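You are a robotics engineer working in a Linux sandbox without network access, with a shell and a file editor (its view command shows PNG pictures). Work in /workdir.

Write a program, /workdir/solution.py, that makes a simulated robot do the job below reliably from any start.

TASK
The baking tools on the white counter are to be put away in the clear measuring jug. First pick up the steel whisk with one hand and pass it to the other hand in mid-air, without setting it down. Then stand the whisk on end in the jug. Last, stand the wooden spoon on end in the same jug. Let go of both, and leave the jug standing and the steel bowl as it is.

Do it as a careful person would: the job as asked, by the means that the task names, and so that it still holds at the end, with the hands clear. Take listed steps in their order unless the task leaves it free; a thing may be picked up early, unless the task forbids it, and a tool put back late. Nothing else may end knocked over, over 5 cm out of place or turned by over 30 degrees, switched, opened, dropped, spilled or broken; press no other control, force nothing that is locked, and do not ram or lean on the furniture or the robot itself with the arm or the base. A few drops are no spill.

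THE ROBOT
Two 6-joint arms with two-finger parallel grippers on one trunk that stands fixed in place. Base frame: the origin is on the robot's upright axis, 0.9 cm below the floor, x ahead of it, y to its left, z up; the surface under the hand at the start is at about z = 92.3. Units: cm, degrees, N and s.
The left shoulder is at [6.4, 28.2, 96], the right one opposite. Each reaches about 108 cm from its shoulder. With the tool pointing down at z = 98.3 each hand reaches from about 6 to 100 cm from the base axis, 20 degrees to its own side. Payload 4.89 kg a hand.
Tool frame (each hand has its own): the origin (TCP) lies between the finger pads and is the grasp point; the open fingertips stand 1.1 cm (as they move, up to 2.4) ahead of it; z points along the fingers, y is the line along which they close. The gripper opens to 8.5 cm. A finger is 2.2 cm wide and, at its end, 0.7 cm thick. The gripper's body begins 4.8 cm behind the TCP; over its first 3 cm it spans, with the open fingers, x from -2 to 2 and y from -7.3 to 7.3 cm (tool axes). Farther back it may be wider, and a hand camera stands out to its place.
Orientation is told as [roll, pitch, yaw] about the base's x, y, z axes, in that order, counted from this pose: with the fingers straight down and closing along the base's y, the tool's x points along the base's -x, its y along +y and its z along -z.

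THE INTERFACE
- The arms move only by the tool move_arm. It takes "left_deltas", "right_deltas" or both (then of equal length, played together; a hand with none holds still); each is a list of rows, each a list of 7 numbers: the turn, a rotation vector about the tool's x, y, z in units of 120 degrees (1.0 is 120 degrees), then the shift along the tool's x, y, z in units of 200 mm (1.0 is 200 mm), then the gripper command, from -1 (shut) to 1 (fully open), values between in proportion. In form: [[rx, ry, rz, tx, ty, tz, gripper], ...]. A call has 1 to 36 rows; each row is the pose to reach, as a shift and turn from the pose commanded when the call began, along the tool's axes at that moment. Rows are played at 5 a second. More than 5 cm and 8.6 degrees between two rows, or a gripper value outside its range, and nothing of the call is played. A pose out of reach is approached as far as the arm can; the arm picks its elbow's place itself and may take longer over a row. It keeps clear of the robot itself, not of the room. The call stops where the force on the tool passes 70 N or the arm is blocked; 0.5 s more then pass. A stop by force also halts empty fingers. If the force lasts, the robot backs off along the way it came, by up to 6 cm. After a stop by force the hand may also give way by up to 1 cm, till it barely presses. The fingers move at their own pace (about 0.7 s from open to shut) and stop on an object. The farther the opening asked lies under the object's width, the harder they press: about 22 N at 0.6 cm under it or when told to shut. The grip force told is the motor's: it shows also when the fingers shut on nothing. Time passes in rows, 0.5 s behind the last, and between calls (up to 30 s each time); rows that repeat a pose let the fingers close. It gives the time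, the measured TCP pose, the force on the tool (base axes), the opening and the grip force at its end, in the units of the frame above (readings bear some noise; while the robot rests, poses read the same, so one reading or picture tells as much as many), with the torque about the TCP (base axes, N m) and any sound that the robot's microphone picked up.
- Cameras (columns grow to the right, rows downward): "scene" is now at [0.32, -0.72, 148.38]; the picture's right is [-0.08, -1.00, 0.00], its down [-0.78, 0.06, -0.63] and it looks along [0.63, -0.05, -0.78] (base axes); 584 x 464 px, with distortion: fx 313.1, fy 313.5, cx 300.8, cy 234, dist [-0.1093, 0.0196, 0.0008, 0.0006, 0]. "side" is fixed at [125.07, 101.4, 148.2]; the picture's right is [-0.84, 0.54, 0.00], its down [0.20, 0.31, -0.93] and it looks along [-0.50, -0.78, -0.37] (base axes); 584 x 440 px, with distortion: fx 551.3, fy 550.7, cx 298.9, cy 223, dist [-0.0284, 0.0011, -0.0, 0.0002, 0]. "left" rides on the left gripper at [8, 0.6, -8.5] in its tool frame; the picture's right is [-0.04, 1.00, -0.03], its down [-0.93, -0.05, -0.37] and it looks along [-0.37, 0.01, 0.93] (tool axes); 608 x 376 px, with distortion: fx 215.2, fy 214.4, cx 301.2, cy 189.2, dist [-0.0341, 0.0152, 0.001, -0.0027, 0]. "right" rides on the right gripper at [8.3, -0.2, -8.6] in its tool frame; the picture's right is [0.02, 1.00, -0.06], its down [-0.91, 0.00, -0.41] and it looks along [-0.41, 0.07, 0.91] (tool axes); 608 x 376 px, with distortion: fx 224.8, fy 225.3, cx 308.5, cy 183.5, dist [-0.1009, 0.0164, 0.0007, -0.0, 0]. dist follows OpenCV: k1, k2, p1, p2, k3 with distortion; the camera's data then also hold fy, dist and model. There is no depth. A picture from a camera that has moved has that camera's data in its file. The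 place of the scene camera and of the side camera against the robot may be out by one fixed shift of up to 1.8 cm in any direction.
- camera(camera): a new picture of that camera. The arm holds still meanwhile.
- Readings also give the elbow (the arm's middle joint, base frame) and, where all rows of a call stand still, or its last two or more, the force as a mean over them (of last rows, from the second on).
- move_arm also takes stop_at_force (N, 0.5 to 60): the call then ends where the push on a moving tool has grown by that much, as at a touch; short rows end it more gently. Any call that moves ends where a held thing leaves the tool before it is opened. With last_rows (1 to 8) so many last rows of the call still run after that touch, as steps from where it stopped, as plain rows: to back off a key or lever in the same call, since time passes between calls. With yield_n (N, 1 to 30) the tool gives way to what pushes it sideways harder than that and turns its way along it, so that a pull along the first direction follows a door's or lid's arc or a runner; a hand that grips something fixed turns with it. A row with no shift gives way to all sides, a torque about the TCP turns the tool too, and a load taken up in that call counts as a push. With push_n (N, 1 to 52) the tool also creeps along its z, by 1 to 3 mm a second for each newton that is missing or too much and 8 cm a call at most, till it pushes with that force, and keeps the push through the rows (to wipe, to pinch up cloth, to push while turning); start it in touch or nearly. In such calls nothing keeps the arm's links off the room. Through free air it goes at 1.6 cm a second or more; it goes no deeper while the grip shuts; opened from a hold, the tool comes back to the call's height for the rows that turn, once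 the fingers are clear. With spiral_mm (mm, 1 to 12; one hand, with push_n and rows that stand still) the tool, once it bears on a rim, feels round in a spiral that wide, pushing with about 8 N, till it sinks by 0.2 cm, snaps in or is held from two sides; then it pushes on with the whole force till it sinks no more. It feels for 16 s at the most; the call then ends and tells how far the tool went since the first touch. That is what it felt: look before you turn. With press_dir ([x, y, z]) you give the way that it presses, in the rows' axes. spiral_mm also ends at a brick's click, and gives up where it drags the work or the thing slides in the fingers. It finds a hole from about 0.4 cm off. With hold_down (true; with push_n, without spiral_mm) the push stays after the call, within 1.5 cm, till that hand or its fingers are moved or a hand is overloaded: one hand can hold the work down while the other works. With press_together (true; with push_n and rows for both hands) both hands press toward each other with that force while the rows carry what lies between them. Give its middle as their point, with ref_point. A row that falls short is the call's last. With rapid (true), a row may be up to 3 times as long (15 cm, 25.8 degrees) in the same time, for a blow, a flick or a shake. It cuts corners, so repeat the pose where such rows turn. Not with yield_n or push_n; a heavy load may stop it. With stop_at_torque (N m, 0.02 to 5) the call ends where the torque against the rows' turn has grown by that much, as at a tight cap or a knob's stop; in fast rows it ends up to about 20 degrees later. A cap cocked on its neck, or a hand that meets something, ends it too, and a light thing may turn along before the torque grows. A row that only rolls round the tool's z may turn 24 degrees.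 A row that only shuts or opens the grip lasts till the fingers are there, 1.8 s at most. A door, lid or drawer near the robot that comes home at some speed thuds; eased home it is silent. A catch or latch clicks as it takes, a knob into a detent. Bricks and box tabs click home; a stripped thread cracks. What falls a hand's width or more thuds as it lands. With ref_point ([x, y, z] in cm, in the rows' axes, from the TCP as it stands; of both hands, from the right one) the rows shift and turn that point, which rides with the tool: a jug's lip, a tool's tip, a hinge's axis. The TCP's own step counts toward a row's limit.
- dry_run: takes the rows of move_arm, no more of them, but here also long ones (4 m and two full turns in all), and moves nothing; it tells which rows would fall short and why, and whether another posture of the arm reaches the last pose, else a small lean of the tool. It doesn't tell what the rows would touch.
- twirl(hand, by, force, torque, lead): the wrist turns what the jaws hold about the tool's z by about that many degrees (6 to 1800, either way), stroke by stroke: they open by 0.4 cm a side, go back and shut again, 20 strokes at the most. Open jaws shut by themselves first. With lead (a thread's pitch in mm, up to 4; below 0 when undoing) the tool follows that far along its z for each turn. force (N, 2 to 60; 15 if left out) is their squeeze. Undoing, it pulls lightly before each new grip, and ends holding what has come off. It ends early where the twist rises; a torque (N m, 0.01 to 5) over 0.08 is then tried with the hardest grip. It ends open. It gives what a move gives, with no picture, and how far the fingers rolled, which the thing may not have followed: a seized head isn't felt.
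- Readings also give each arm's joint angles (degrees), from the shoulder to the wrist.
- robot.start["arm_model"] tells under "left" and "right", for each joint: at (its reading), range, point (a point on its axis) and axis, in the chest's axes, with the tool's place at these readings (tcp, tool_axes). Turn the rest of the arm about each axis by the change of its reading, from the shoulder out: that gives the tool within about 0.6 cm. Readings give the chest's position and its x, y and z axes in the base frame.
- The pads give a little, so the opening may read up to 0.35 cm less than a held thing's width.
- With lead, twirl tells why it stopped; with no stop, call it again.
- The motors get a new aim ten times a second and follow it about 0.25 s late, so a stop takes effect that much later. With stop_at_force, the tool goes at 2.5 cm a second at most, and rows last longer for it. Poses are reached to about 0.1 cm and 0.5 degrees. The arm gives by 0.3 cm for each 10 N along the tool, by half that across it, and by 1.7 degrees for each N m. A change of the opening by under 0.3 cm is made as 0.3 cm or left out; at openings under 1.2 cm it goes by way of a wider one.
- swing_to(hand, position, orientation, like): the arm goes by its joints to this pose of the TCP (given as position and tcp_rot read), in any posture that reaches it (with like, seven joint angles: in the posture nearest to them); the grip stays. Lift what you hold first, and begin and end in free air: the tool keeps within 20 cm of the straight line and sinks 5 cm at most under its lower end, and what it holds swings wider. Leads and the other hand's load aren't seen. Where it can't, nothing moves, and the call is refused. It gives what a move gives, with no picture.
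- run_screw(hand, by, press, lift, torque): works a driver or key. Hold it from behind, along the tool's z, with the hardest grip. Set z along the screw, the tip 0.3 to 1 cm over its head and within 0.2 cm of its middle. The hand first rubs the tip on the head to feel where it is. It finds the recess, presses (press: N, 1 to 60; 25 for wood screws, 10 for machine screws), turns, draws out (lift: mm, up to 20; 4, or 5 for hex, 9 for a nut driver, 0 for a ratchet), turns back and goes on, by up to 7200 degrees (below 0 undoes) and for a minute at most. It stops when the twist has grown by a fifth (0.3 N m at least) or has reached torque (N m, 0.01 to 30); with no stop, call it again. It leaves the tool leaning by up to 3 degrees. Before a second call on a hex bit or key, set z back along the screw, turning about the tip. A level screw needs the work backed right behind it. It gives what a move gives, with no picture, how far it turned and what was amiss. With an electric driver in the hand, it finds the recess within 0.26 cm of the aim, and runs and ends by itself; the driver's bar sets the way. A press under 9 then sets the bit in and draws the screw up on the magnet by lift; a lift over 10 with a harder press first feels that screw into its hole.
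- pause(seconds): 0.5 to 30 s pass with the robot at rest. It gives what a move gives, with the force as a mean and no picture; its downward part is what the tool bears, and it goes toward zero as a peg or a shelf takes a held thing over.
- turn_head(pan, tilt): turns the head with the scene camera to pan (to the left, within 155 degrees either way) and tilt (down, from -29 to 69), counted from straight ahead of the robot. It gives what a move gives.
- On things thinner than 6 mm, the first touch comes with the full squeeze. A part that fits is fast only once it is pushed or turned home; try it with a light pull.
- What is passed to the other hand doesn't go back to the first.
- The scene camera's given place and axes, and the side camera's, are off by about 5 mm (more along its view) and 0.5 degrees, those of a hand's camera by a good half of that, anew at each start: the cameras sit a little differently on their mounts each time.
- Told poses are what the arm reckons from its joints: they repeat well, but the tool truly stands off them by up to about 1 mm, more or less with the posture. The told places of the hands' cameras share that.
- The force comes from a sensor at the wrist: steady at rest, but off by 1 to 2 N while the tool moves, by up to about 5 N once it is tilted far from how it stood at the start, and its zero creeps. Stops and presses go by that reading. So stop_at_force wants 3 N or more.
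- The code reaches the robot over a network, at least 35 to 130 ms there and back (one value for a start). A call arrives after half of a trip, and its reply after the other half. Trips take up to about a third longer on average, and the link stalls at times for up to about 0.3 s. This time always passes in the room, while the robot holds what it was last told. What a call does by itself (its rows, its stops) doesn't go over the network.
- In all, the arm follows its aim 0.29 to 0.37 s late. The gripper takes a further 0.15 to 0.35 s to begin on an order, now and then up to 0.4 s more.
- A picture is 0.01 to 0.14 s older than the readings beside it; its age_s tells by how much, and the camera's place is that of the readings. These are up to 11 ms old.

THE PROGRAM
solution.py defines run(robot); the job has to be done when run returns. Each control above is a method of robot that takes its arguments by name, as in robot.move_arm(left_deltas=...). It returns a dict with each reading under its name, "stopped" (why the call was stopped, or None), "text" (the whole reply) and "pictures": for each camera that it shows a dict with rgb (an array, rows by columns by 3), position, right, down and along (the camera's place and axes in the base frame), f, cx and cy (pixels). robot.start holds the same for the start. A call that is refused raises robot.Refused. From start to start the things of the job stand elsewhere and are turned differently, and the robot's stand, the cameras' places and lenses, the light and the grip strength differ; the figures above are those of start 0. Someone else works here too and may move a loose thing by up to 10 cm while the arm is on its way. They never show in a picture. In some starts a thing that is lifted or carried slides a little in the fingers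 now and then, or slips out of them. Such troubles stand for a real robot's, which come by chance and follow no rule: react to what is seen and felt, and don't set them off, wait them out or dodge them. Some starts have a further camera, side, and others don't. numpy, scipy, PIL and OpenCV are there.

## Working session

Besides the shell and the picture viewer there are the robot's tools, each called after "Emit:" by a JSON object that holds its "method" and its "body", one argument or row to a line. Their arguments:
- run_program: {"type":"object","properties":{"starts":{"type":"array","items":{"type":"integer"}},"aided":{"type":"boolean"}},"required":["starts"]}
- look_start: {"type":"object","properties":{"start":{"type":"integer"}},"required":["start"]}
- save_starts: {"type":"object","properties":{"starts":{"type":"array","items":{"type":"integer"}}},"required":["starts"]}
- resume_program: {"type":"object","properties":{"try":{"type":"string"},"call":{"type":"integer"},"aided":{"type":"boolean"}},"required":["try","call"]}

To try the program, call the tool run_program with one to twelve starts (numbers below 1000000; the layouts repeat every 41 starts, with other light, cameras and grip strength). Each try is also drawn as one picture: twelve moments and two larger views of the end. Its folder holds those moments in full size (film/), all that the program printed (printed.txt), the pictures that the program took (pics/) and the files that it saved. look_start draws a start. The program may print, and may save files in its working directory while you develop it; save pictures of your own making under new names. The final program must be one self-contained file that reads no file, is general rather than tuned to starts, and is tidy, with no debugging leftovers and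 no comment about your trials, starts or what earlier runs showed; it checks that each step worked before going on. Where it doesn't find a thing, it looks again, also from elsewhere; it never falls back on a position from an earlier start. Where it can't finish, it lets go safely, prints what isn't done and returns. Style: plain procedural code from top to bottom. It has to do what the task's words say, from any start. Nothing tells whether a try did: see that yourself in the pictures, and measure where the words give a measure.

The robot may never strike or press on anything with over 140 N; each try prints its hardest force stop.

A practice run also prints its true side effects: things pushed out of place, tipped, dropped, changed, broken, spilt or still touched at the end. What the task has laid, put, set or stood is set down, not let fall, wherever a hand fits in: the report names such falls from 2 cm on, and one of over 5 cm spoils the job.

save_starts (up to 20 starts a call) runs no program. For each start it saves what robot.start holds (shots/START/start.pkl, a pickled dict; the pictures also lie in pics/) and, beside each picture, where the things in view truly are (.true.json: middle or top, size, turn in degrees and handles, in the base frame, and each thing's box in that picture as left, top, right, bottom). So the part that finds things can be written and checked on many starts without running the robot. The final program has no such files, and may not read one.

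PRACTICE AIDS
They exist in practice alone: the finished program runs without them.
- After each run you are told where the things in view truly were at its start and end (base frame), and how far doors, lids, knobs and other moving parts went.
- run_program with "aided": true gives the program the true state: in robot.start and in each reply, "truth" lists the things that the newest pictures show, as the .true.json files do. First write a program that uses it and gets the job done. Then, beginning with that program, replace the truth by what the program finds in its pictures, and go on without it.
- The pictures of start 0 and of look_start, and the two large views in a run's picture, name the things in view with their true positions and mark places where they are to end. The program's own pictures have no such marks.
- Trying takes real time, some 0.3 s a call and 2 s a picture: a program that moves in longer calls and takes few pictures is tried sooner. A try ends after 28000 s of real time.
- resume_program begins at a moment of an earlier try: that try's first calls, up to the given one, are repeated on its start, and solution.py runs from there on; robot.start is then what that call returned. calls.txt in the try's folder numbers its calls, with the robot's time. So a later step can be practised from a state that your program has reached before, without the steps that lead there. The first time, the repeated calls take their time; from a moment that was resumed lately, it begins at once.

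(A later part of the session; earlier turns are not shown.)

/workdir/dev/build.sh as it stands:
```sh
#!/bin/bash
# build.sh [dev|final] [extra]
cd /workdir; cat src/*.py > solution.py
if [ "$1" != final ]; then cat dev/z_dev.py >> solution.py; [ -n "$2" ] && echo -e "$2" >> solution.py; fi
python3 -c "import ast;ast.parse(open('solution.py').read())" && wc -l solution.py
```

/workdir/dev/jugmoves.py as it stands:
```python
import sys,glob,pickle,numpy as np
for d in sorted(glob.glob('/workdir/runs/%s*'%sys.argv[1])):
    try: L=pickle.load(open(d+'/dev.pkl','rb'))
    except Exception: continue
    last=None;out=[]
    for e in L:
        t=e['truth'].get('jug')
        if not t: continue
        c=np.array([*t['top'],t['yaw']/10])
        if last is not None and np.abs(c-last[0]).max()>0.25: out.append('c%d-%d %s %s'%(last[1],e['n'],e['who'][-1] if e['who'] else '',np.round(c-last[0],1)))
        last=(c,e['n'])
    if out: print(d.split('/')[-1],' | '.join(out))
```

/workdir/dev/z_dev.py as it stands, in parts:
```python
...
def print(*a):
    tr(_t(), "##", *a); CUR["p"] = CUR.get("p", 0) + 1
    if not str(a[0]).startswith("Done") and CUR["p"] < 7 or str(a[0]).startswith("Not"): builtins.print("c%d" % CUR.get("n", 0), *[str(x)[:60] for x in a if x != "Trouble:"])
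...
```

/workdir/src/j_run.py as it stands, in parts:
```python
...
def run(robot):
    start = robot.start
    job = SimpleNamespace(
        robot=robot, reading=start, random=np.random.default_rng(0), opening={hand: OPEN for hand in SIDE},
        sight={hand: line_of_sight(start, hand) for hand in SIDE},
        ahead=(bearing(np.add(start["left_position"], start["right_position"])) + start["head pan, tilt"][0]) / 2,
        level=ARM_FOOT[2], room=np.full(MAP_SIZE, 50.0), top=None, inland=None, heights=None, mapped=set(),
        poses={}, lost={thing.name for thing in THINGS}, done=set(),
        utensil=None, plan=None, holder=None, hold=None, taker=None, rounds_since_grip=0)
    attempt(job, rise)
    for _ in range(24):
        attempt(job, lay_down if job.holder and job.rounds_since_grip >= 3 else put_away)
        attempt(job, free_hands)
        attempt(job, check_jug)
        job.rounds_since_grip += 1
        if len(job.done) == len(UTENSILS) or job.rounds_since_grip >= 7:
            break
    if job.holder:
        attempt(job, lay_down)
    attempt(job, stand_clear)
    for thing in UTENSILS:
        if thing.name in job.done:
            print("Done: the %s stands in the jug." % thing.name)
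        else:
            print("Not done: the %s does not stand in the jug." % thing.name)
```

View /tmp/a.png

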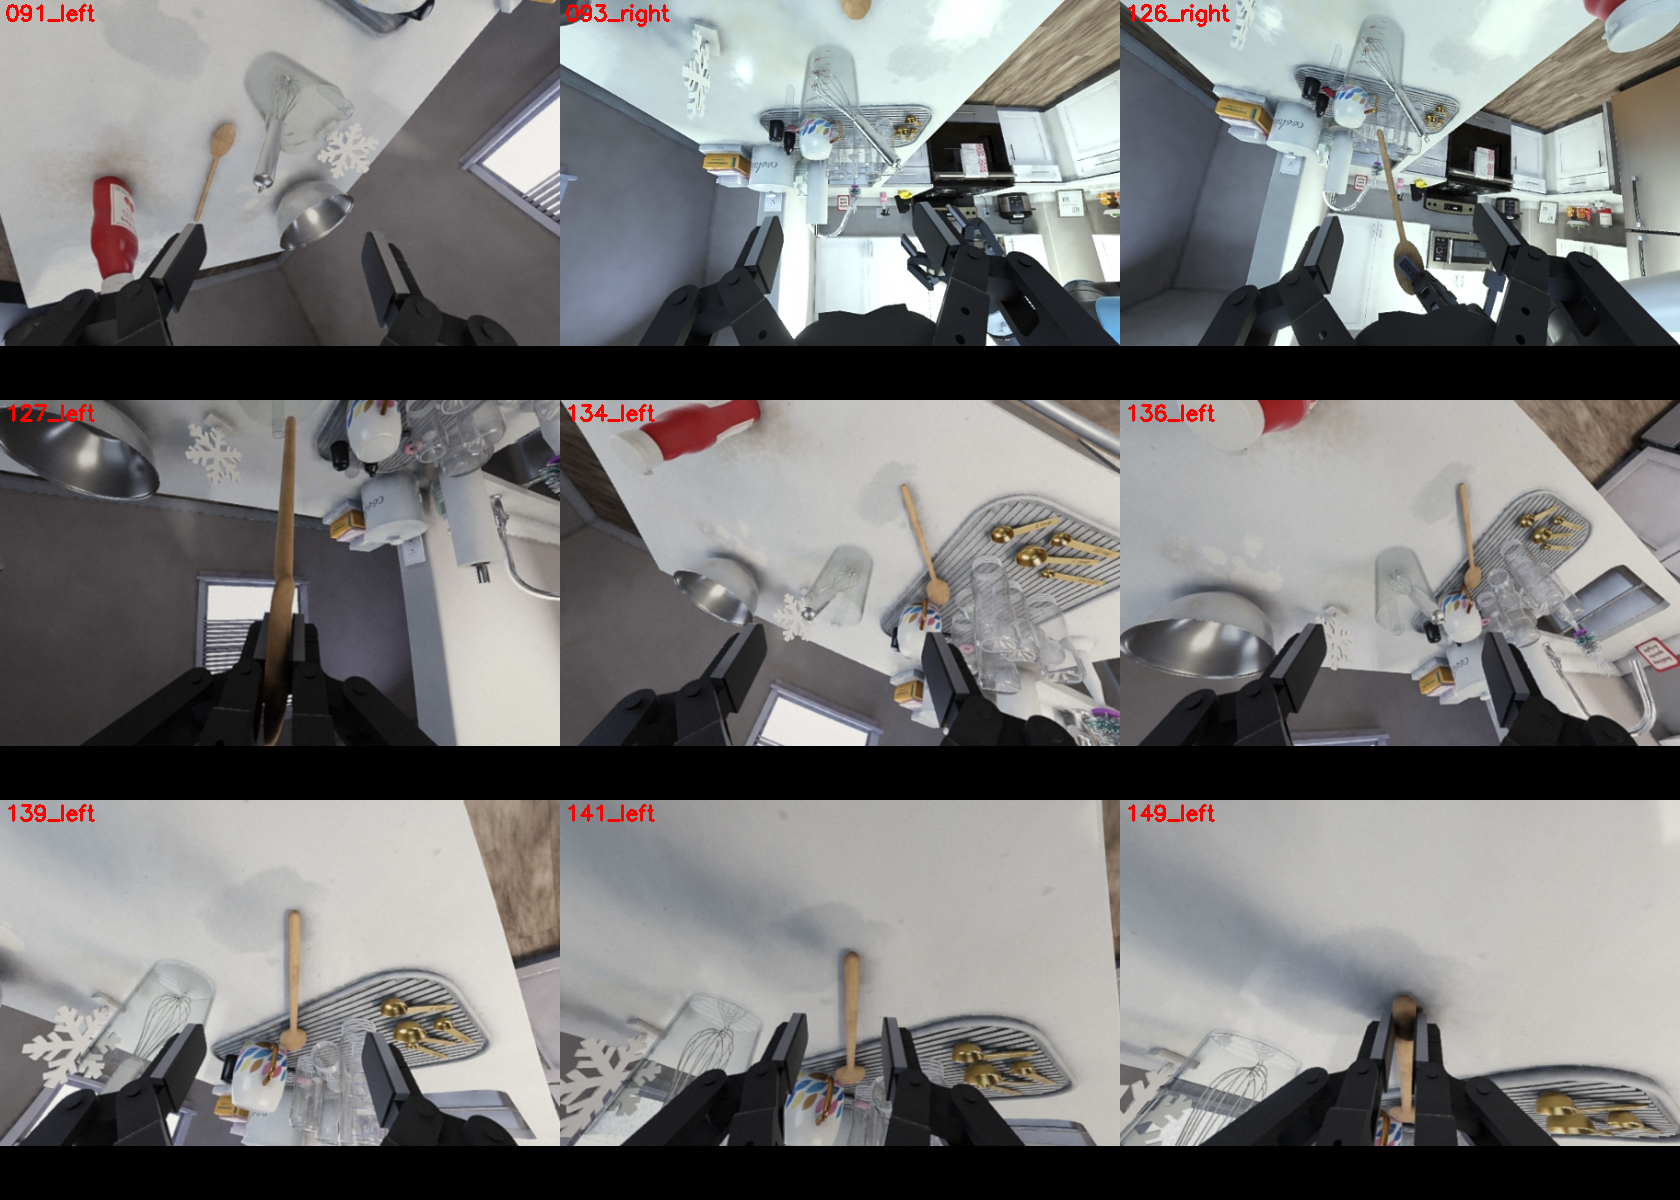

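View /tmp/b.png

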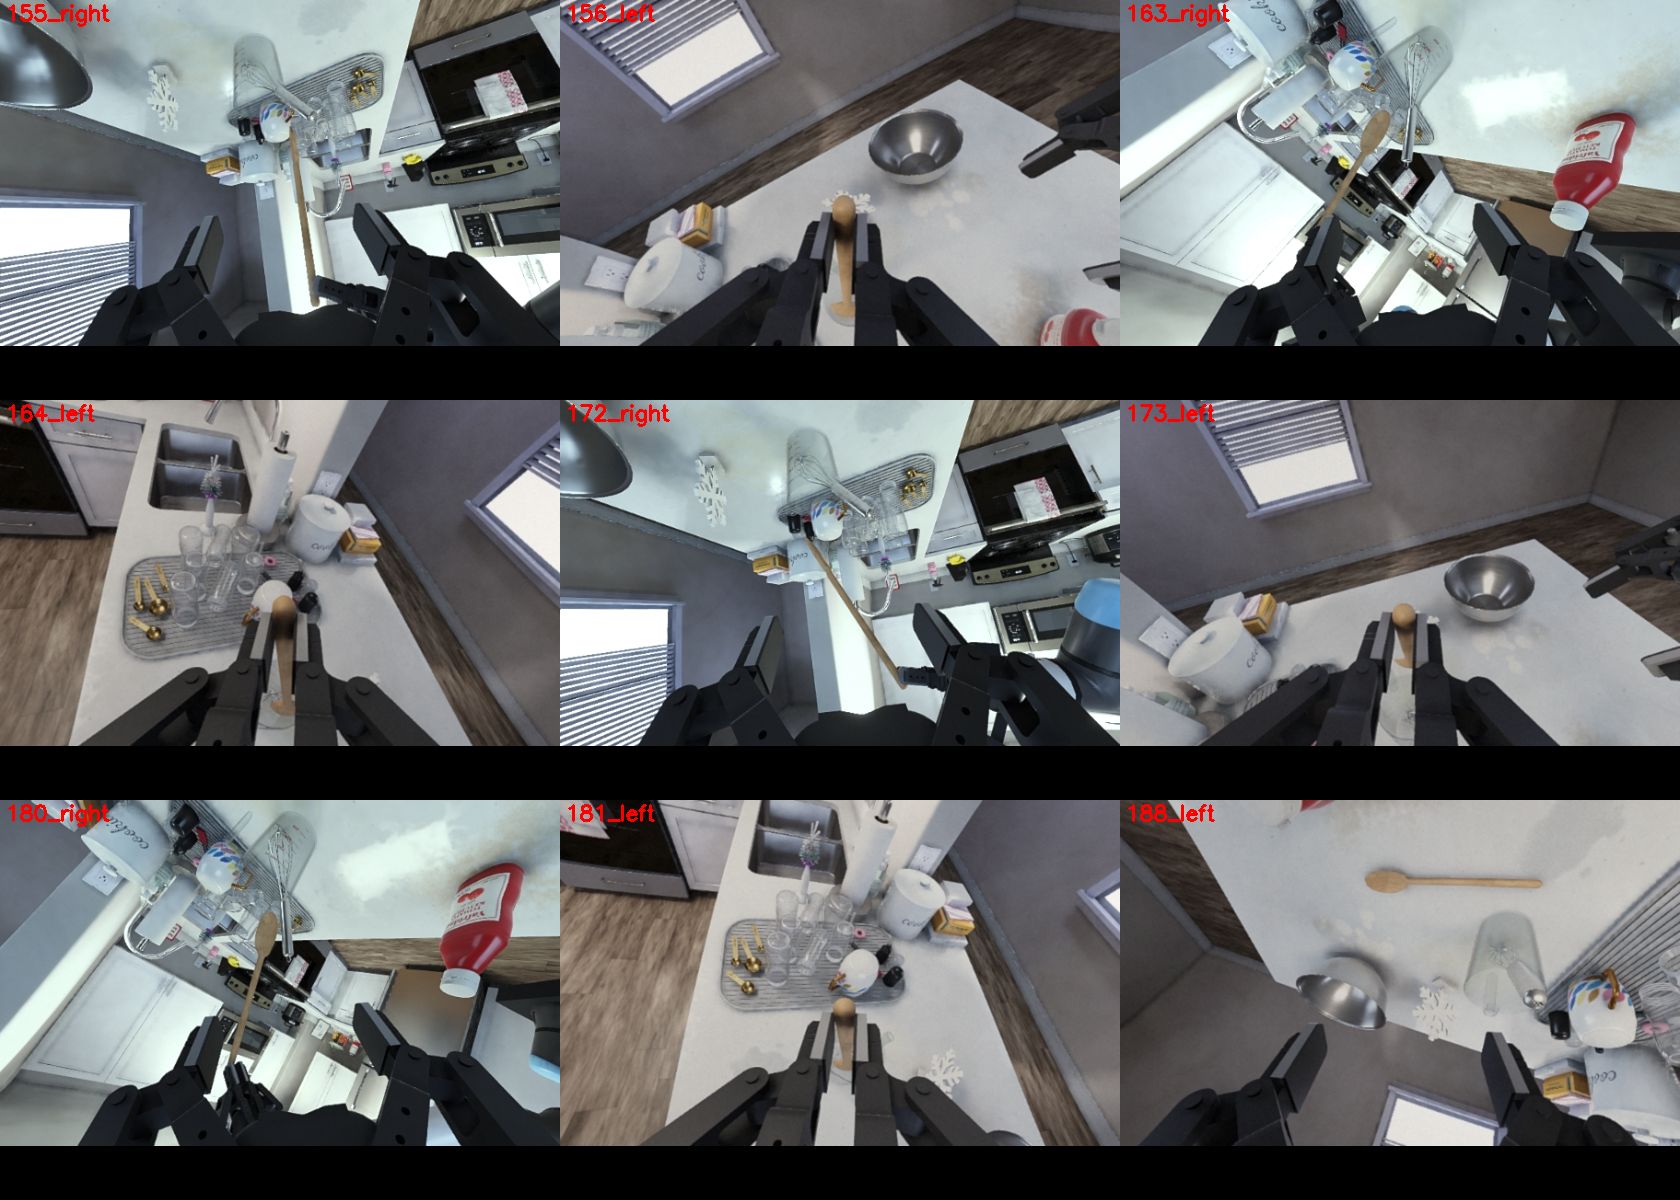

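```bash
cd /workdir && ls runs/026_start402/film && python3 - <<'EOF'
import cv2,numpy as np,glob,json
fs=sorted(glob.glob('runs/026_start402/film/*.png'))
ims=[]
for f in fs:
    im=cv2.imread(f)
    if abs(im.shape[1]/im.shape[0]-584/464)>0.05: continue
    s=im.shape[1]/584
    c=im[int(100*s):int(240*s),int(20*s):int(220*s)]
    c=cv2.resize(c,(420,294),interpolation=cv2.INTER_CUBIC); cv2.putText(c,f.split('/')[-1],(5,20),0,0.6,(0,0,255),2); ims.append(c)
ims=ims[:12]
while len(ims)%4: ims.append(ims[0]*0)
cv2.imwrite('/tmp/a.png',np.vstack([np.hstack(ims[i:i+4]) for i in range(0,len(ims),4)]))
# plan views of the mat from left-camera pictures
d='runs/026_start402/pics/'
out=[]
for n in ['033_left','037_left','134_left','136_left','139_left','164_left','181_left','231_left']:
    j=json.load(open(d+n+'.json')); im=cv2.imread(d+n+'.png')
    x,y=np.meshgrid(np.arange(125,85,-0.1),np.arange(65,25,-0.1),indexing='ij')
    P=np.stack([x,y,0*x+91.6],-1)-j['position']
    R=np.array([j['right'],j['down'],j['along']]); p=P@R.T
    a,b=p[...,0]/p[...,2],p[...,1]/p[...,2]; r2=a*a+b*b; k=j.get('dist',[0]*5); g=1+k[0]*r2+k[1]*r2*r2
    u=j['f']*a*g+j['cx']; v=j.get('fy',j['f'])*b*g+j['cy']; u[p[...,2]<1]=-5
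    c=cv2.remap(im,u.astype('f4'),v.astype('f4'),cv2.INTER_CUBIC); cv2.putText(c,n,(5,20),0,0.6,(0,0,255),2); out.append(c)
cv2.imwrite('/tmp/b.png',np.vstack([np.hstack(out[:4]),np.hstack(out[4:])]))
EOF
```

```text
00_0s.png
01_23s.png
02_56s.png
03_82s.png
04_107s.png
05_133s.png
06_171s.png
07_206s.png
08_269s.png
09_340s.png
10_404s.png
11_485s.pngTraceback (most recent call last):
  File "<stdin>", line 12, in <module>
    return _nx.concatenate(arrs, 0, dtype=dtype, casting=casting)
           ~~~~~~~~~~~~~~~^^^^^^^^^^^^^^^^^^^^^^^^^^^^^^^^^^^^^^^
ValueError: need at least one array to concatenate
```

View /tmp/a.png

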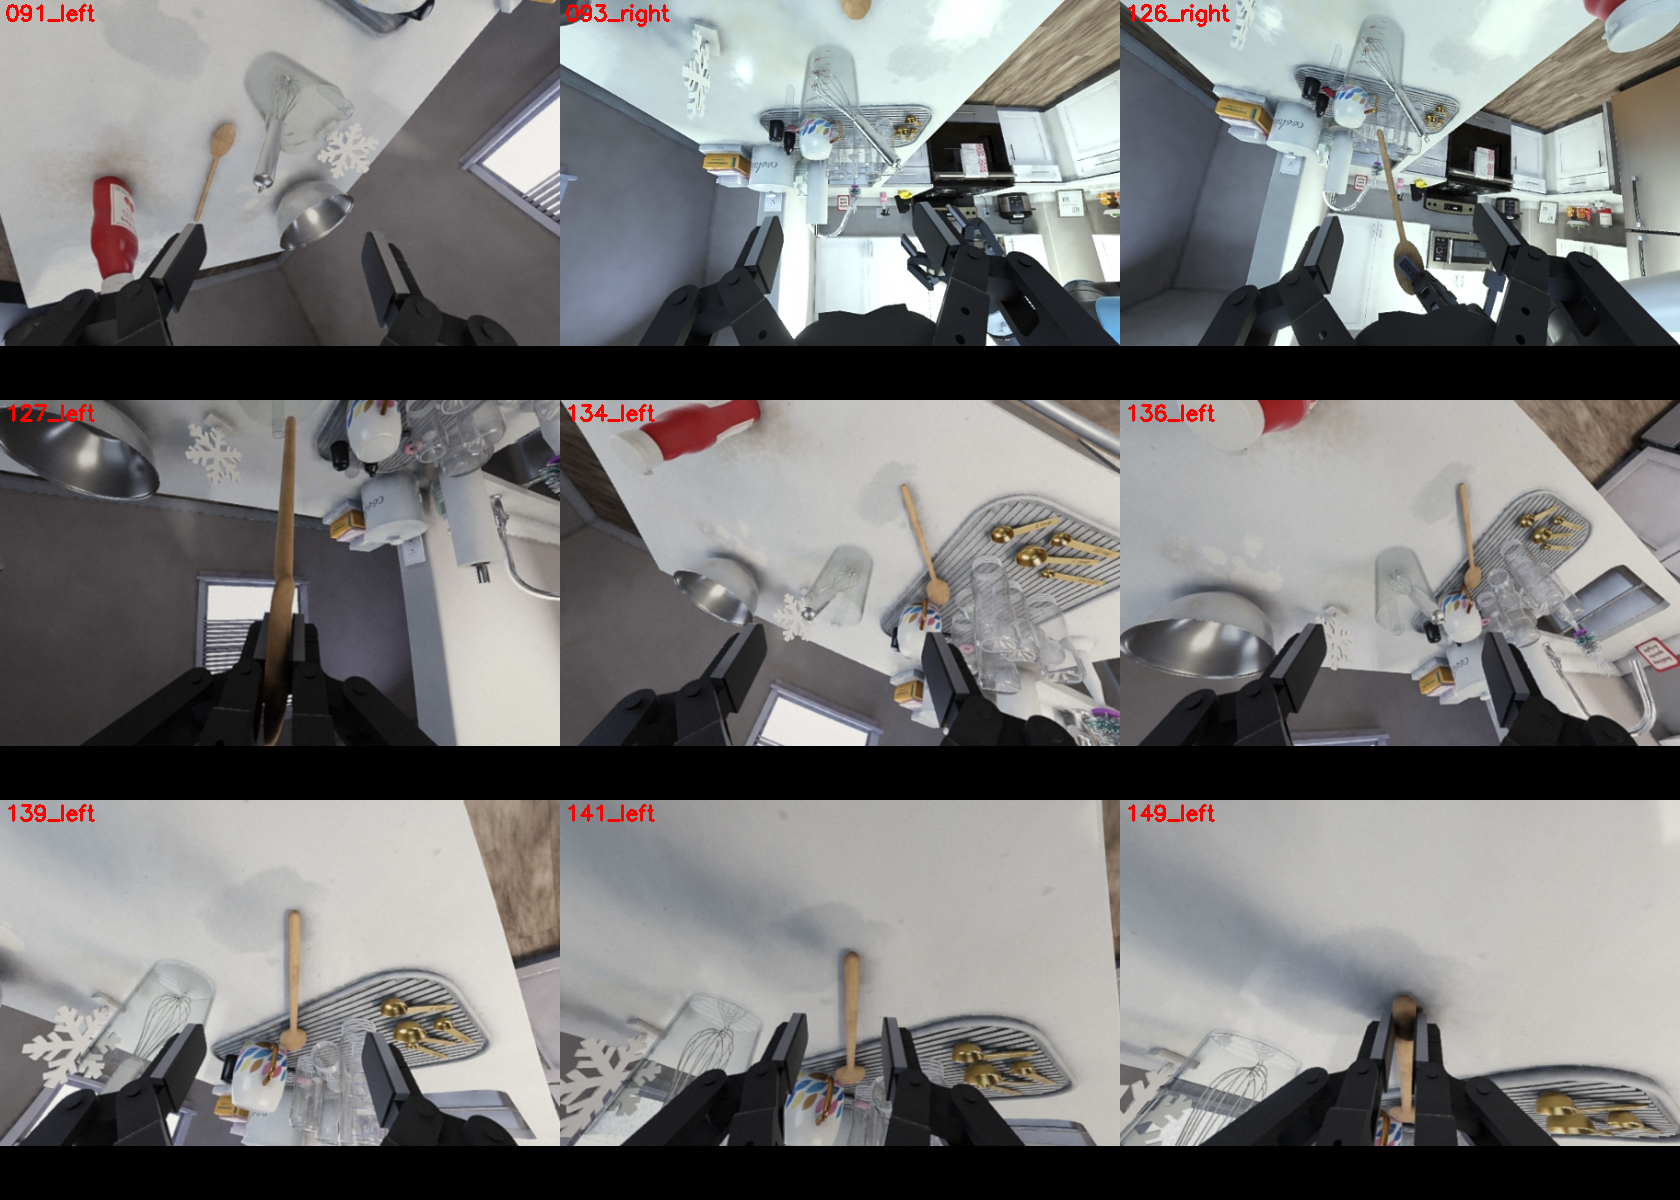

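View /tmp/b.png

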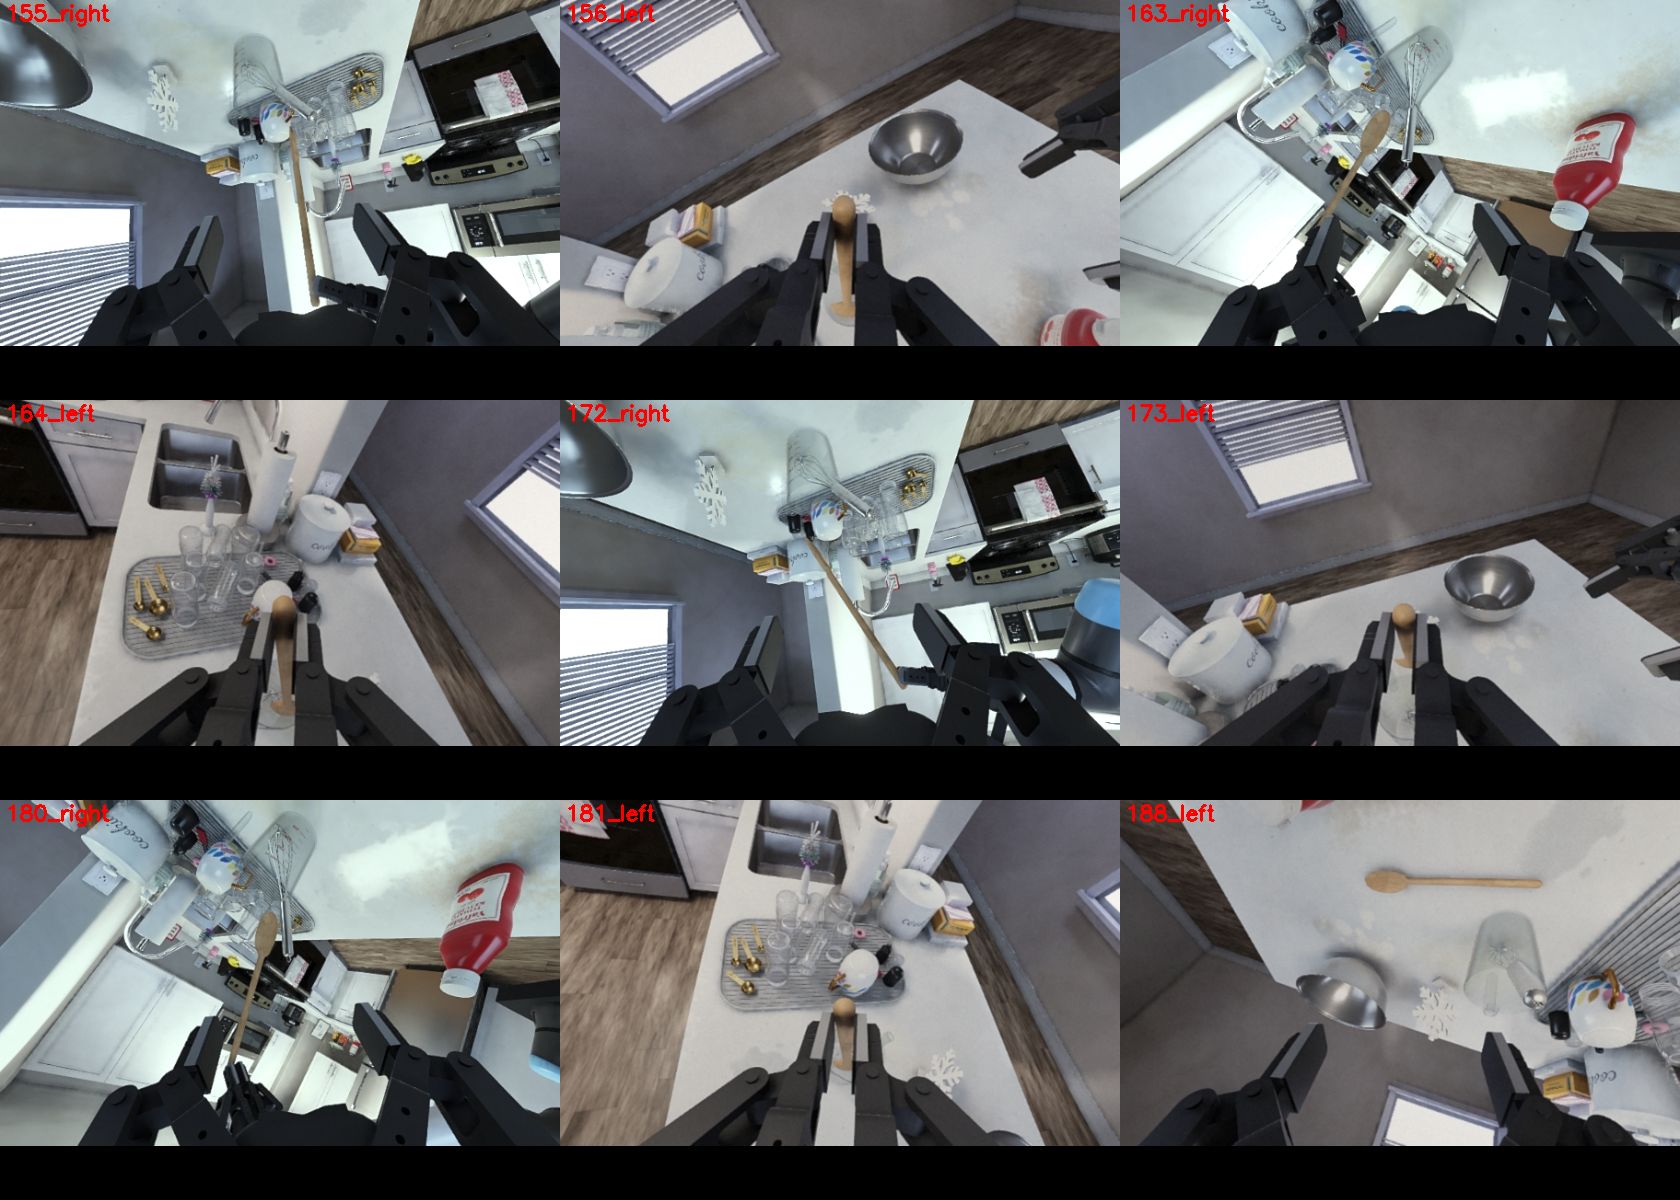

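```bash
cd /workdir && python3 - <<'EOF'
import cv2,numpy as np,glob,json
print(cv2.imread('runs/026_start402/film/00_0s.png').shape)
d='runs/026_start402/pics/'
out=[]
for n in ['033_left','037_left','127_left','134_left','136_left','164_left','181_left','190_left']:
    j=json.load(open(d+n+'.json')); im=cv2.imread(d+n+'.png')
    x,y=np.meshgrid(np.arange(125,80,-0.15),np.arange(70,25,-0.15),indexing='ij')
    P=np.stack([x,y,0*x+91.6],-1)-j['position']
    R=np.array([j['right'],j['down'],j['along']]); p=P@R.T
    a,b=p[...,0]/p[...,2],p[...,1]/p[...,2]; r2=a*a+b*b; k=j.get('dist',[0]*5); g=1+k[0]*r2+k[1]*r2*r2
    u=j['f']*a*g+j['cx']; v=j.get('fy',j['f'])*b*g+j['cy']; u[p[...,2]<1]=-5
    c=cv2.remap(im,u.astype('f4'),v.astype('f4'),cv2.INTER_CUBIC); cv2.putText(c,n,(5,20),0,0.6,(0,0,255),2); out.append(c)
    print(n,np.round(j['position']))
cv2.imwrite('/tmp/c.png',np.vstack([np.hstack(out[:4]),np.hstack(out[4:])])); print('ok')
EOF
```

```text
(400, 640, 3)
033_left [ 64.  21. 138.]
037_left [ 67.  15. 138.]
127_left [ 83.  26. 136.]
134_left [ 72.  41. 129.]
136_left [ 69.  19. 130.]
164_left [ 90.  24. 149.]
181_left [ 87.  23. 149.]
190_left [ 67.   6. 127.]
ok
```

View /tmp/c.png

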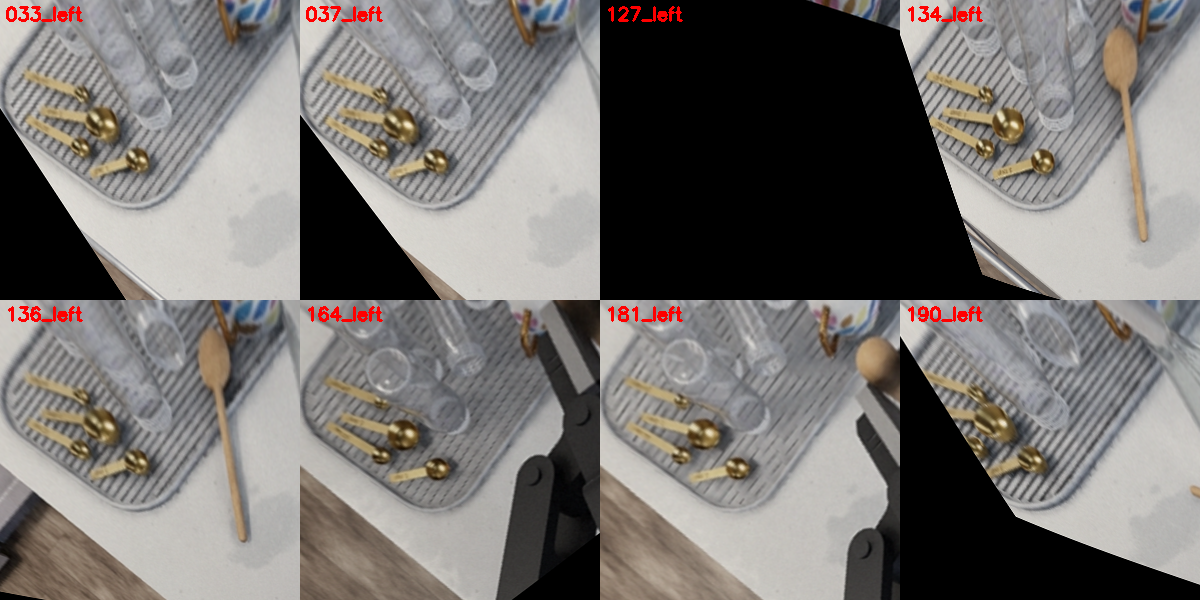

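```bash
cd /workdir && bash dev/build.sh dev; for d in runs/01[6-9]_* runs/02[0-5]_*; do [ -f $d/trace.txt ] && echo "$(grep -c 'search aim_at_jug' $d/trace.txt) $(grep -c '## Trouble' $d/trace.txt) $d"; done | awk '$1-$2>2' | tr '\n' ';'; cat dev/unaided.py
```

```text
1590 solution.py
3 0 runs/016_start223;3 0 runs/017_start225;3 0 runs/018_start238;3 0 runs/019_start244;5 2 runs/020_start257;import sys;sys.path.insert(0,'/workdir/dev')
from load import *
def unaided_views(run):
    st=pickle.load(open('/workdir/shots/%s/start.pkl'%run.split('start')[1],'rb'))
    def cam(p): return pose_from(p['position'],p['along'],p['right'])
    mount={h:np.linalg.inv(tool_pose(st,h))@cam(st['pictures'][h]) for h in SIDE}
    r={k:v for k,v in st.items() if k!='pictures'};V=[]
    for f in sorted(glob.glob('/workdir/runs/%s/pics/*.png'%run)):
        if '/000_' in f: continue
        h=f.split('_')[-1][:-4];p=loadpic(f);T=cam(p)@np.linalg.inv(mount[h]);q=joints_for(h,T)
        r=dict(r);r[h+'_position']=place(T);r[h+'_tcp_rot']=Rotation.from_matrix(T[:3,:3]@np.diag([-1,1,-1])).as_euler('xyz',degrees=True)
        if not np.isnan(q).any(): r[h+'_joint angles']=np.insert(q,2,0)
        v=make_view(h,p,r);v.file=os.path.basename(f);V.append(v)
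    return V
```

Emit:
{"method": "run_program", "body": {
  "starts": [402,443,484],
  "aided": true
}}

```text
start 402: the program ran to its end; ended at 255 s after 117 calls; force stops 0; side effects: none; picture: runs/027_start402/film.png
truly, at the start (base frame, cm): whisk middle [50.7, -12.5, 93.8], turned 74.0 degrees; jug top [104.8, 19.0, 91.6], turned -20.0 degrees; wooden spoon middle [86.2, 1.8, 92.0], turned 54.0 degrees; tomato ketchup bottle flip lid middle [70.3, 10.2, 111.2], turned to -0.0 degrees (shut 0.0, open 150.0); tomato ketchup bottle middle [70.3, 10.2, 101.0], turned 81.0 degrees
truly, at the end (base frame, cm): whisk middle [100.8, 19.4, 103.7], turned -19.0 degrees; jug top [104.7, 18.9, 91.6], turned -19.0 degrees; wooden spoon middle [101.1, 22.2, 105.0], turned -11.0 degrees; tomato ketchup bottle flip lid middle [70.3, 10.2, 111.2], turned to -0.0 degrees (shut 0.0, open 150.0)
truly, parts that move: tomato ketchup bottle flip lid turns from 0 (shut) to 150 (open) degrees: -0 at the start, -0 to -0 on the way, -0 at the end; top peninsula drawer slides from 0 (shut) to 380 (open) mm: 0 at the start, 0 to 0 on the way, 0 at the end; middle peninsula drawer slides from 0 (shut) to 380 (open) mm: -0 at the start, -0 to -0 on the way, -0 at the end

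start 443: the program ran to its end; ended at 267 s after 122 calls; force stops 0; side effects: none; picture: runs/027_start443/film.png
truly, at the start (base frame, cm): whisk middle [50.7, -12.5, 93.8], turned 74.0 degrees; jug top [104.8, 19.0, 91.6], turned -20.0 degrees; wooden spoon middle [86.2, 1.8, 92.0], turned 54.0 degrees; tomato ketchup bottle flip lid middle [70.3, 10.2, 111.2], turned to -0.0 degrees (shut 0.0, open 150.0); tomato ketchup bottle middle [70.3, 10.2, 101.0], turned 81.0 degrees; power strip plug middle [49.2, -6.2, 76.8], turned -39.0 degrees
truly, at the end (base frame, cm): whisk middle [100.9, 19.5, 103.7], turned -20.0 degrees; jug top [104.8, 19.0, 91.6], turned -20.0 degrees; wooden spoon middle [101.3, 22.2, 104.8], turned -17.0 degrees; tomato ketchup bottle flip lid middle [70.3, 10.2, 111.2], turned to -0.0 degrees (shut 0.0, open 150.0)
truly, parts that move: tomato ketchup bottle flip lid turns from 0 (shut) to 150 (open) degrees: -0 at the start, -0 to -0 on the way, -0 at the end; top peninsula drawer slides from 0 (shut) to 380 (open) mm: 0 at the start, 0 to 0 on the way, 0 at the end; middle peninsula drawer slides from 0 (shut) to 380 (open) mm: 0 at the start, 0 to 0 on the way, 0 at the end

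start 484: the program ran to its end; ended at 312 s after 141 calls; force stops 0; side effects: none; picture: runs/027_start484/film.png
truly, at the start (base frame, cm): whisk middle [50.7, -12.5, 93.8], turned 74.0 degrees; jug top [104.8, 19.0, 91.6], turned -20.0 degrees; wooden spoon middle [86.2, 1.8, 92.0], turned 54.0 degrees; tomato ketchup bottle flip lid middle [70.3, 10.2, 111.2], turned to -0.0 degrees (shut 0.0, open 150.0); tomato ketchup bottle middle [70.3, 10.2, 101.0], turned 81.0 degrees
truly, at the end (base frame, cm): whisk middle [100.0, 20.6, 103.4], turned -37.0 degrees; jug top [104.8, 19.0, 91.6], turned -20.0 degrees; wooden spoon middle [103.6, 23.0, 104.4], turned 132.0 degrees; tomato ketchup bottle flip lid middle [70.3, 10.2, 111.2], turned to -0.0 degrees (shut 0.0, open 150.0)
truly, parts that move: tomato ketchup bottle flip lid turns from 0 (shut) to 150 (open) degrees: -0 at the start, -0 to -0 on the way, -0 at the end; top peninsula drawer slides from 0 (shut) to 380 (open) mm: 0 at the start, 0 to 0 on the way, 0 at the end; middle peninsula drawer slides from 0 (shut) to 380 (open) mm: 0 at the start, 0 to 0 on the way, 0 at the end
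c39 the whisk is not where it was
c114 the spoon did not come down on the jug's floor
c122 the spoon did not come down on the jug's floor
```

```bash
cd /workdir && cp dev/final_v3.py solution.py; for s in 402 443; do echo == $s; grep -E "plan |search aim|in_jug|confirm.*jug" runs/027_start$s/trace.txt | grep -v "stand_in_jug/" | cut -c1-150; done; echo == 484; sed -n '/plan spoon/,$p' runs/027_start484/trace.txt | grep -E "plan |search aim|in_jug|confirm.*jug|Trouble|hold after|aim_at" | cut -c1-160; OMP_NUM_THREADS=1 python3 dev/jugmoves.py 027
```

```text
== 402
[33 c34 cpu18] plan whisk right end 1 pass True [-3.4 -5.5 1.1 0.6] cost 1.9
 search aim_at_jug [-200. 1.2 0. -76.4 3.6 0.2] 0.68
[115 c62 cpu22] confirm True 0.84 jug at [104.3 18.9 91.2] err [-0.5 -0.1 0.]
[128 c66 cpu22] confirm True 0.83 jug at [104.3 18.9 91.2] err [-0.5 -0.1 0.]
[143 c74 cpu23] confirm True 0.80 jug at [104.6 18.9 91.2] err [-0.2 -0.1 0.]
[143 c74 cpu23] in_jug True whisk at [100.6 20.6 103.9] dir [0.5 -0.3 -0.8] errH [-0.5 -0.7 0.2] errC [-0.7 -0.8 0.2]
[143 c74 cpu27] plan spoon right end 1 pass True [-0.3 12.7 0.4 0.1] cost 5.4
 search aim_at_jug [137.6 -1. -3. -121. 3.8 0.2] 3.73
[216 c103 cpu31] confirm True 0.78 jug at [104.5 18.8 91.2] err [-0.3 -0.2 -0.]
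[216 c103 cpu32] in_jug True whisk at [100.3 17.9 104.2] dir [0.5 -0.1 -0.8] errH [-0.6 3.2 0.3] errC [-0.7 1.9 0.4]
[229 c107 cpu32] confirm True 0.66 jug at [104.4 18.6 91.2] err [-0.3 -0.3 -0.]
[244 c115 cpu32] confirm True 0.72 jug at [104.7 18.7 91.2] err [0. -0.2 -0.]
[244 c115 cpu33] in_jug True whisk at [100.7 19.4 104.3] dir [0.4 -0.3 -0.9] errH [-0.5 0.1 -1.] errC [-0.5 0.2 -0.2]
[244 c115 cpu34] in_jug True spoon at [101.2 19.9 104.6] dir [0.5 -0.2 -0.9] errH [0.8 1.6 0.2] errC [0.9 2.1 0.1]
== 443
[33 c34 cpu18] plan whisk right end 1 pass True [-3.4 -5. 1.1 0.] cost 1.8
 search aim_at_jug [-190.2 1.2 -0.1 -69.3 3.6 0.2] 0.67
[114 c62 cpu22] confirm True 0.86 jug at [104.6 18.8 91.2] err [-0.2 -0.2 0.]
[127 c66 cpu22] confirm True 0.84 jug at [104.5 18.8 91.2] err [-0.3 -0.2 0.]
[142 c74 cpu23] confirm True 0.82 jug at [104.6 18.9 91.2] err [-0.2 -0.1 0.]
[142 c74 cpu23] in_jug True whisk at [100.5 19.6 103.9] dir [0.6 0.1 -0.8] errH [-0.8 0.9 -2.4] errC [-0.6 0.1 -0.2]
[142 c74 cpu27] plan spoon right end 1 pass True [-0.2 12.8 0.3 0.1] cost 4.3
 search aim_at_jug [193.1 -0.3 2.7 -66.8 3.8 0.2] 2.61
[214 c103 cpu31] confirm True 0.74 jug at [104.6 18.5 91.2] err [-0.2 -0.5 0.]
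[214 c103 cpu32] in_jug True whisk at [100.4 19.7 103.9] dir [0.5 -0.3 -0.8] errH [-0.4 -0.5 -0.2] errC [-0.5 0.3 0.3]
 search aim_at_jug [135.4 -0.1 -2.6 -113.4 3.7 0.3] 1.82
[230 c108 cpu33] confirm True 0.78 jug at [104.6 18.9 91.2] err [-0.2 -0.1 0.]
[230 c108 cpu33] in_jug True whisk at [101. 21.2 103.7] dir [0.5 -0.4 -0.8] errH [-0.6 -2.5 -0.8] errC [-0.6 -1.3 -0.4]
[243 c112 cpu34] confirm True 0.69 jug at [104.7 18.8 91.2] err [-0.1 -0.2 0.]
[257 c120 cpu34] confirm True 0.76 jug at [104.8 18.9 91.2] err [-0. -0.1 0.]
[257 c120 cpu35] in_jug True whisk at [101.3 20.9 104.1] dir [0.4 -0.4 -0.8] errH [-0.6 -0.5 -2.2] errC [-0.7 -0.7 -1.1]
[257 c120 cpu35] in_jug True spoon at [101.9 22.8 104.6] dir [0.5 -0.1 -0.9] errH [0.3 -0. -0.5] errC [0.4 -0.1 -0.8]
== 484
[162 c84 cpu31] plan spoon right end -1 pass True [-0. 13.4 0.4 -0.6] cost 4.6
[200 c101 cpu33] hold after None spoon at [66.3 -5.6 109.4] dir [0.4 0.3 0.9] errH [0.1 0. -0.5] errC [0.1 0. -0.4]
 search aim_at_jug [118.2 -1. -2.2 139.4 3.8 0.8] 3.08
[222 c108 cpu34] l aim_at_jug/travel 19 [95.5 25.4 137.7] F [1.3 1.1 0.1] w 1.08 3.76 
[226 c111 cpu35] hold after None spoon at [98.7 24.1 126.9] dir [-0.2 0.1 1.] errH [-0.1 -0.6 -0.7] errC [-0.1 -0.6 -0.6]
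[226 c111 cpu35] confirm True 0.78 jug at [105.3 18.7 91.1] err [0.5 -0.3 -0.1]
[226 c111 cpu36] in_jug True whisk at [100.9 18.2 104.] dir [0.5 -0.2 -0.8] errH [-0. 1.8 -1.6] errC [-0.1 2.2 -1.8]
[230 c112 cpu36] l aim_at_jug/glide 6 [96.7 24.8 133.8] F [1.2 0.5 -0.1] w 1.08 8.52 
[234 c113 cpu36] l stand_in_jug/glide 11 [98.2 24.1 126.1] F [1.5 1.1 -0.9] w 1.08 8.52 row 6 : 
[236 c114 cpu36] l stand_in_jug/glide 7 [96.7 24.9 133.8] F [1. 0.7 -1.] w 1.08 8.52 
[236 c114 cpu36] ## Trouble: the spoon did not come down on the jug's floor
 search aim_at_jug [103.5 -0.5 -2.6 141.3 3.7 0.8] 2.03
[246 c116 cpu36] l aim_at_jug/travel 23 [95.6 27.5 137.4] F [0.9 0.3 -1.1] w 1.08 8.52 
[250 c119 cpu37] hold after None spoon at [98.9 25.3 126.5] dir [-0.2 0.2 1.] errH [-0.5 -0.4 -0.8] errC [-0.4 -0.5 -0.6]
[250 c119 cpu37] confirm True 0.77 jug at [105.3 18.6 91.1] err [0.5 -0.4 -0.1]
[250 c119 cpu38] in_jug True whisk at [100.8 19.1 103.9] dir [0.5 -0.3 -0.8] errH [0.2 0.1 -0.9] errC [0.2 -0.4 -1.6]
[253 c120 cpu38] l aim_at_jug/glide 5 [97.6 27.1 133.8] F [1. 0.1 -0.4] w 1.08 8.52 
[259 c121 cpu38] l stand_in_jug/glide 11 [100.1 25.1 121.4] F [1.8 0.7 -0.6] w 1.08 8.52 row 9 : 
[262 c122 cpu38] l stand_in_jug/glide 9 [97.6 27.2 133.8] F [1.6 0. -1.1] w 1.08 8.52 
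[262 c122 cpu38] ## Trouble: the spoon did not come down on the jug's floor
 search aim_at_jug [98.3 -0.1 -2.7 138.9 3.8 0.8] 1.81
[270 c124 cpu38] l aim_at_jug/travel 11 [96.6 28.7 137.6] F [1.6 0.5 -1.2] w 1.08 8.52 
[274 c127 cpu39] hold after None spoon at [99.6 26. 126.9] dir [-0.2 0.2 0.9] errH [-0.4 -0.7 -0.5] errC [-0.3 -0.6 -0.5]
[274 c127 cpu39] confirm True 0.82 jug at [105.3 18.9 91.1] err [0.5 -0.1 -0.1]
[274 c127 cpu40] in_jug True whisk at [101. 19.5 103.9] dir [0.4 -0.4 -0.8] errH [0.5 0.5 -0.1] errC [0.4 1.4 -0.4]
[278 c128 cpu40] l aim_at_jug/glide 7 [98.6 28.7 133.4] F [1. -0.1 -0.3] w 1.08 8.52 
[285 c129 cpu40] l stand_in_jug/glide 11 [101.5 25.9 118.1] F [1.1 1.2 -0.3] w 1.08 8.52 
[288 c130 cpu40] l stand_in_jug/glide 24 [101.5 25.7 116.3] F [1.4 0.4 -0.4] w 1.08 8.52 row 12 : 
[288 c131 cpu40] confirm True 0.78 jug at [105.3 18.9 91.1] err [0.5 -0.1 -0.1]
[290 c132 cpu40] l stand_in_jug/glide 7 [101.6 27.1 115.9] F [2.1 0.3 0.] w 1.08 8.52 
[302 c139 cpu40] confirm True 0.79 jug at [104.9 19.1 91.1] err [0.1 0.1 -0.1]
[302 c139 cpu41] in_jug True whisk at [101.2 20.5 103.7] dir [0.4 -0.4 -0.8] errH [0.4 -1.3 0.5] errC [0.3 -0.8 -0.9]
[302 c139 cpu41] in_jug True spoon at [104. 23.7 104.4] dir [-0.3 0.4 0.9] errH [0.1 -0.2 0.5] errC [0.1 -0.3 0.7]
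```

Emit:
{"method": "save_starts", "body": {
  "starts": [402]
}}

```text
shots/402: start.pkl, pics/000_scene.true.json, pics/000_right.true.json, pics/000_left.true.json, pics/000_side.true.json
```

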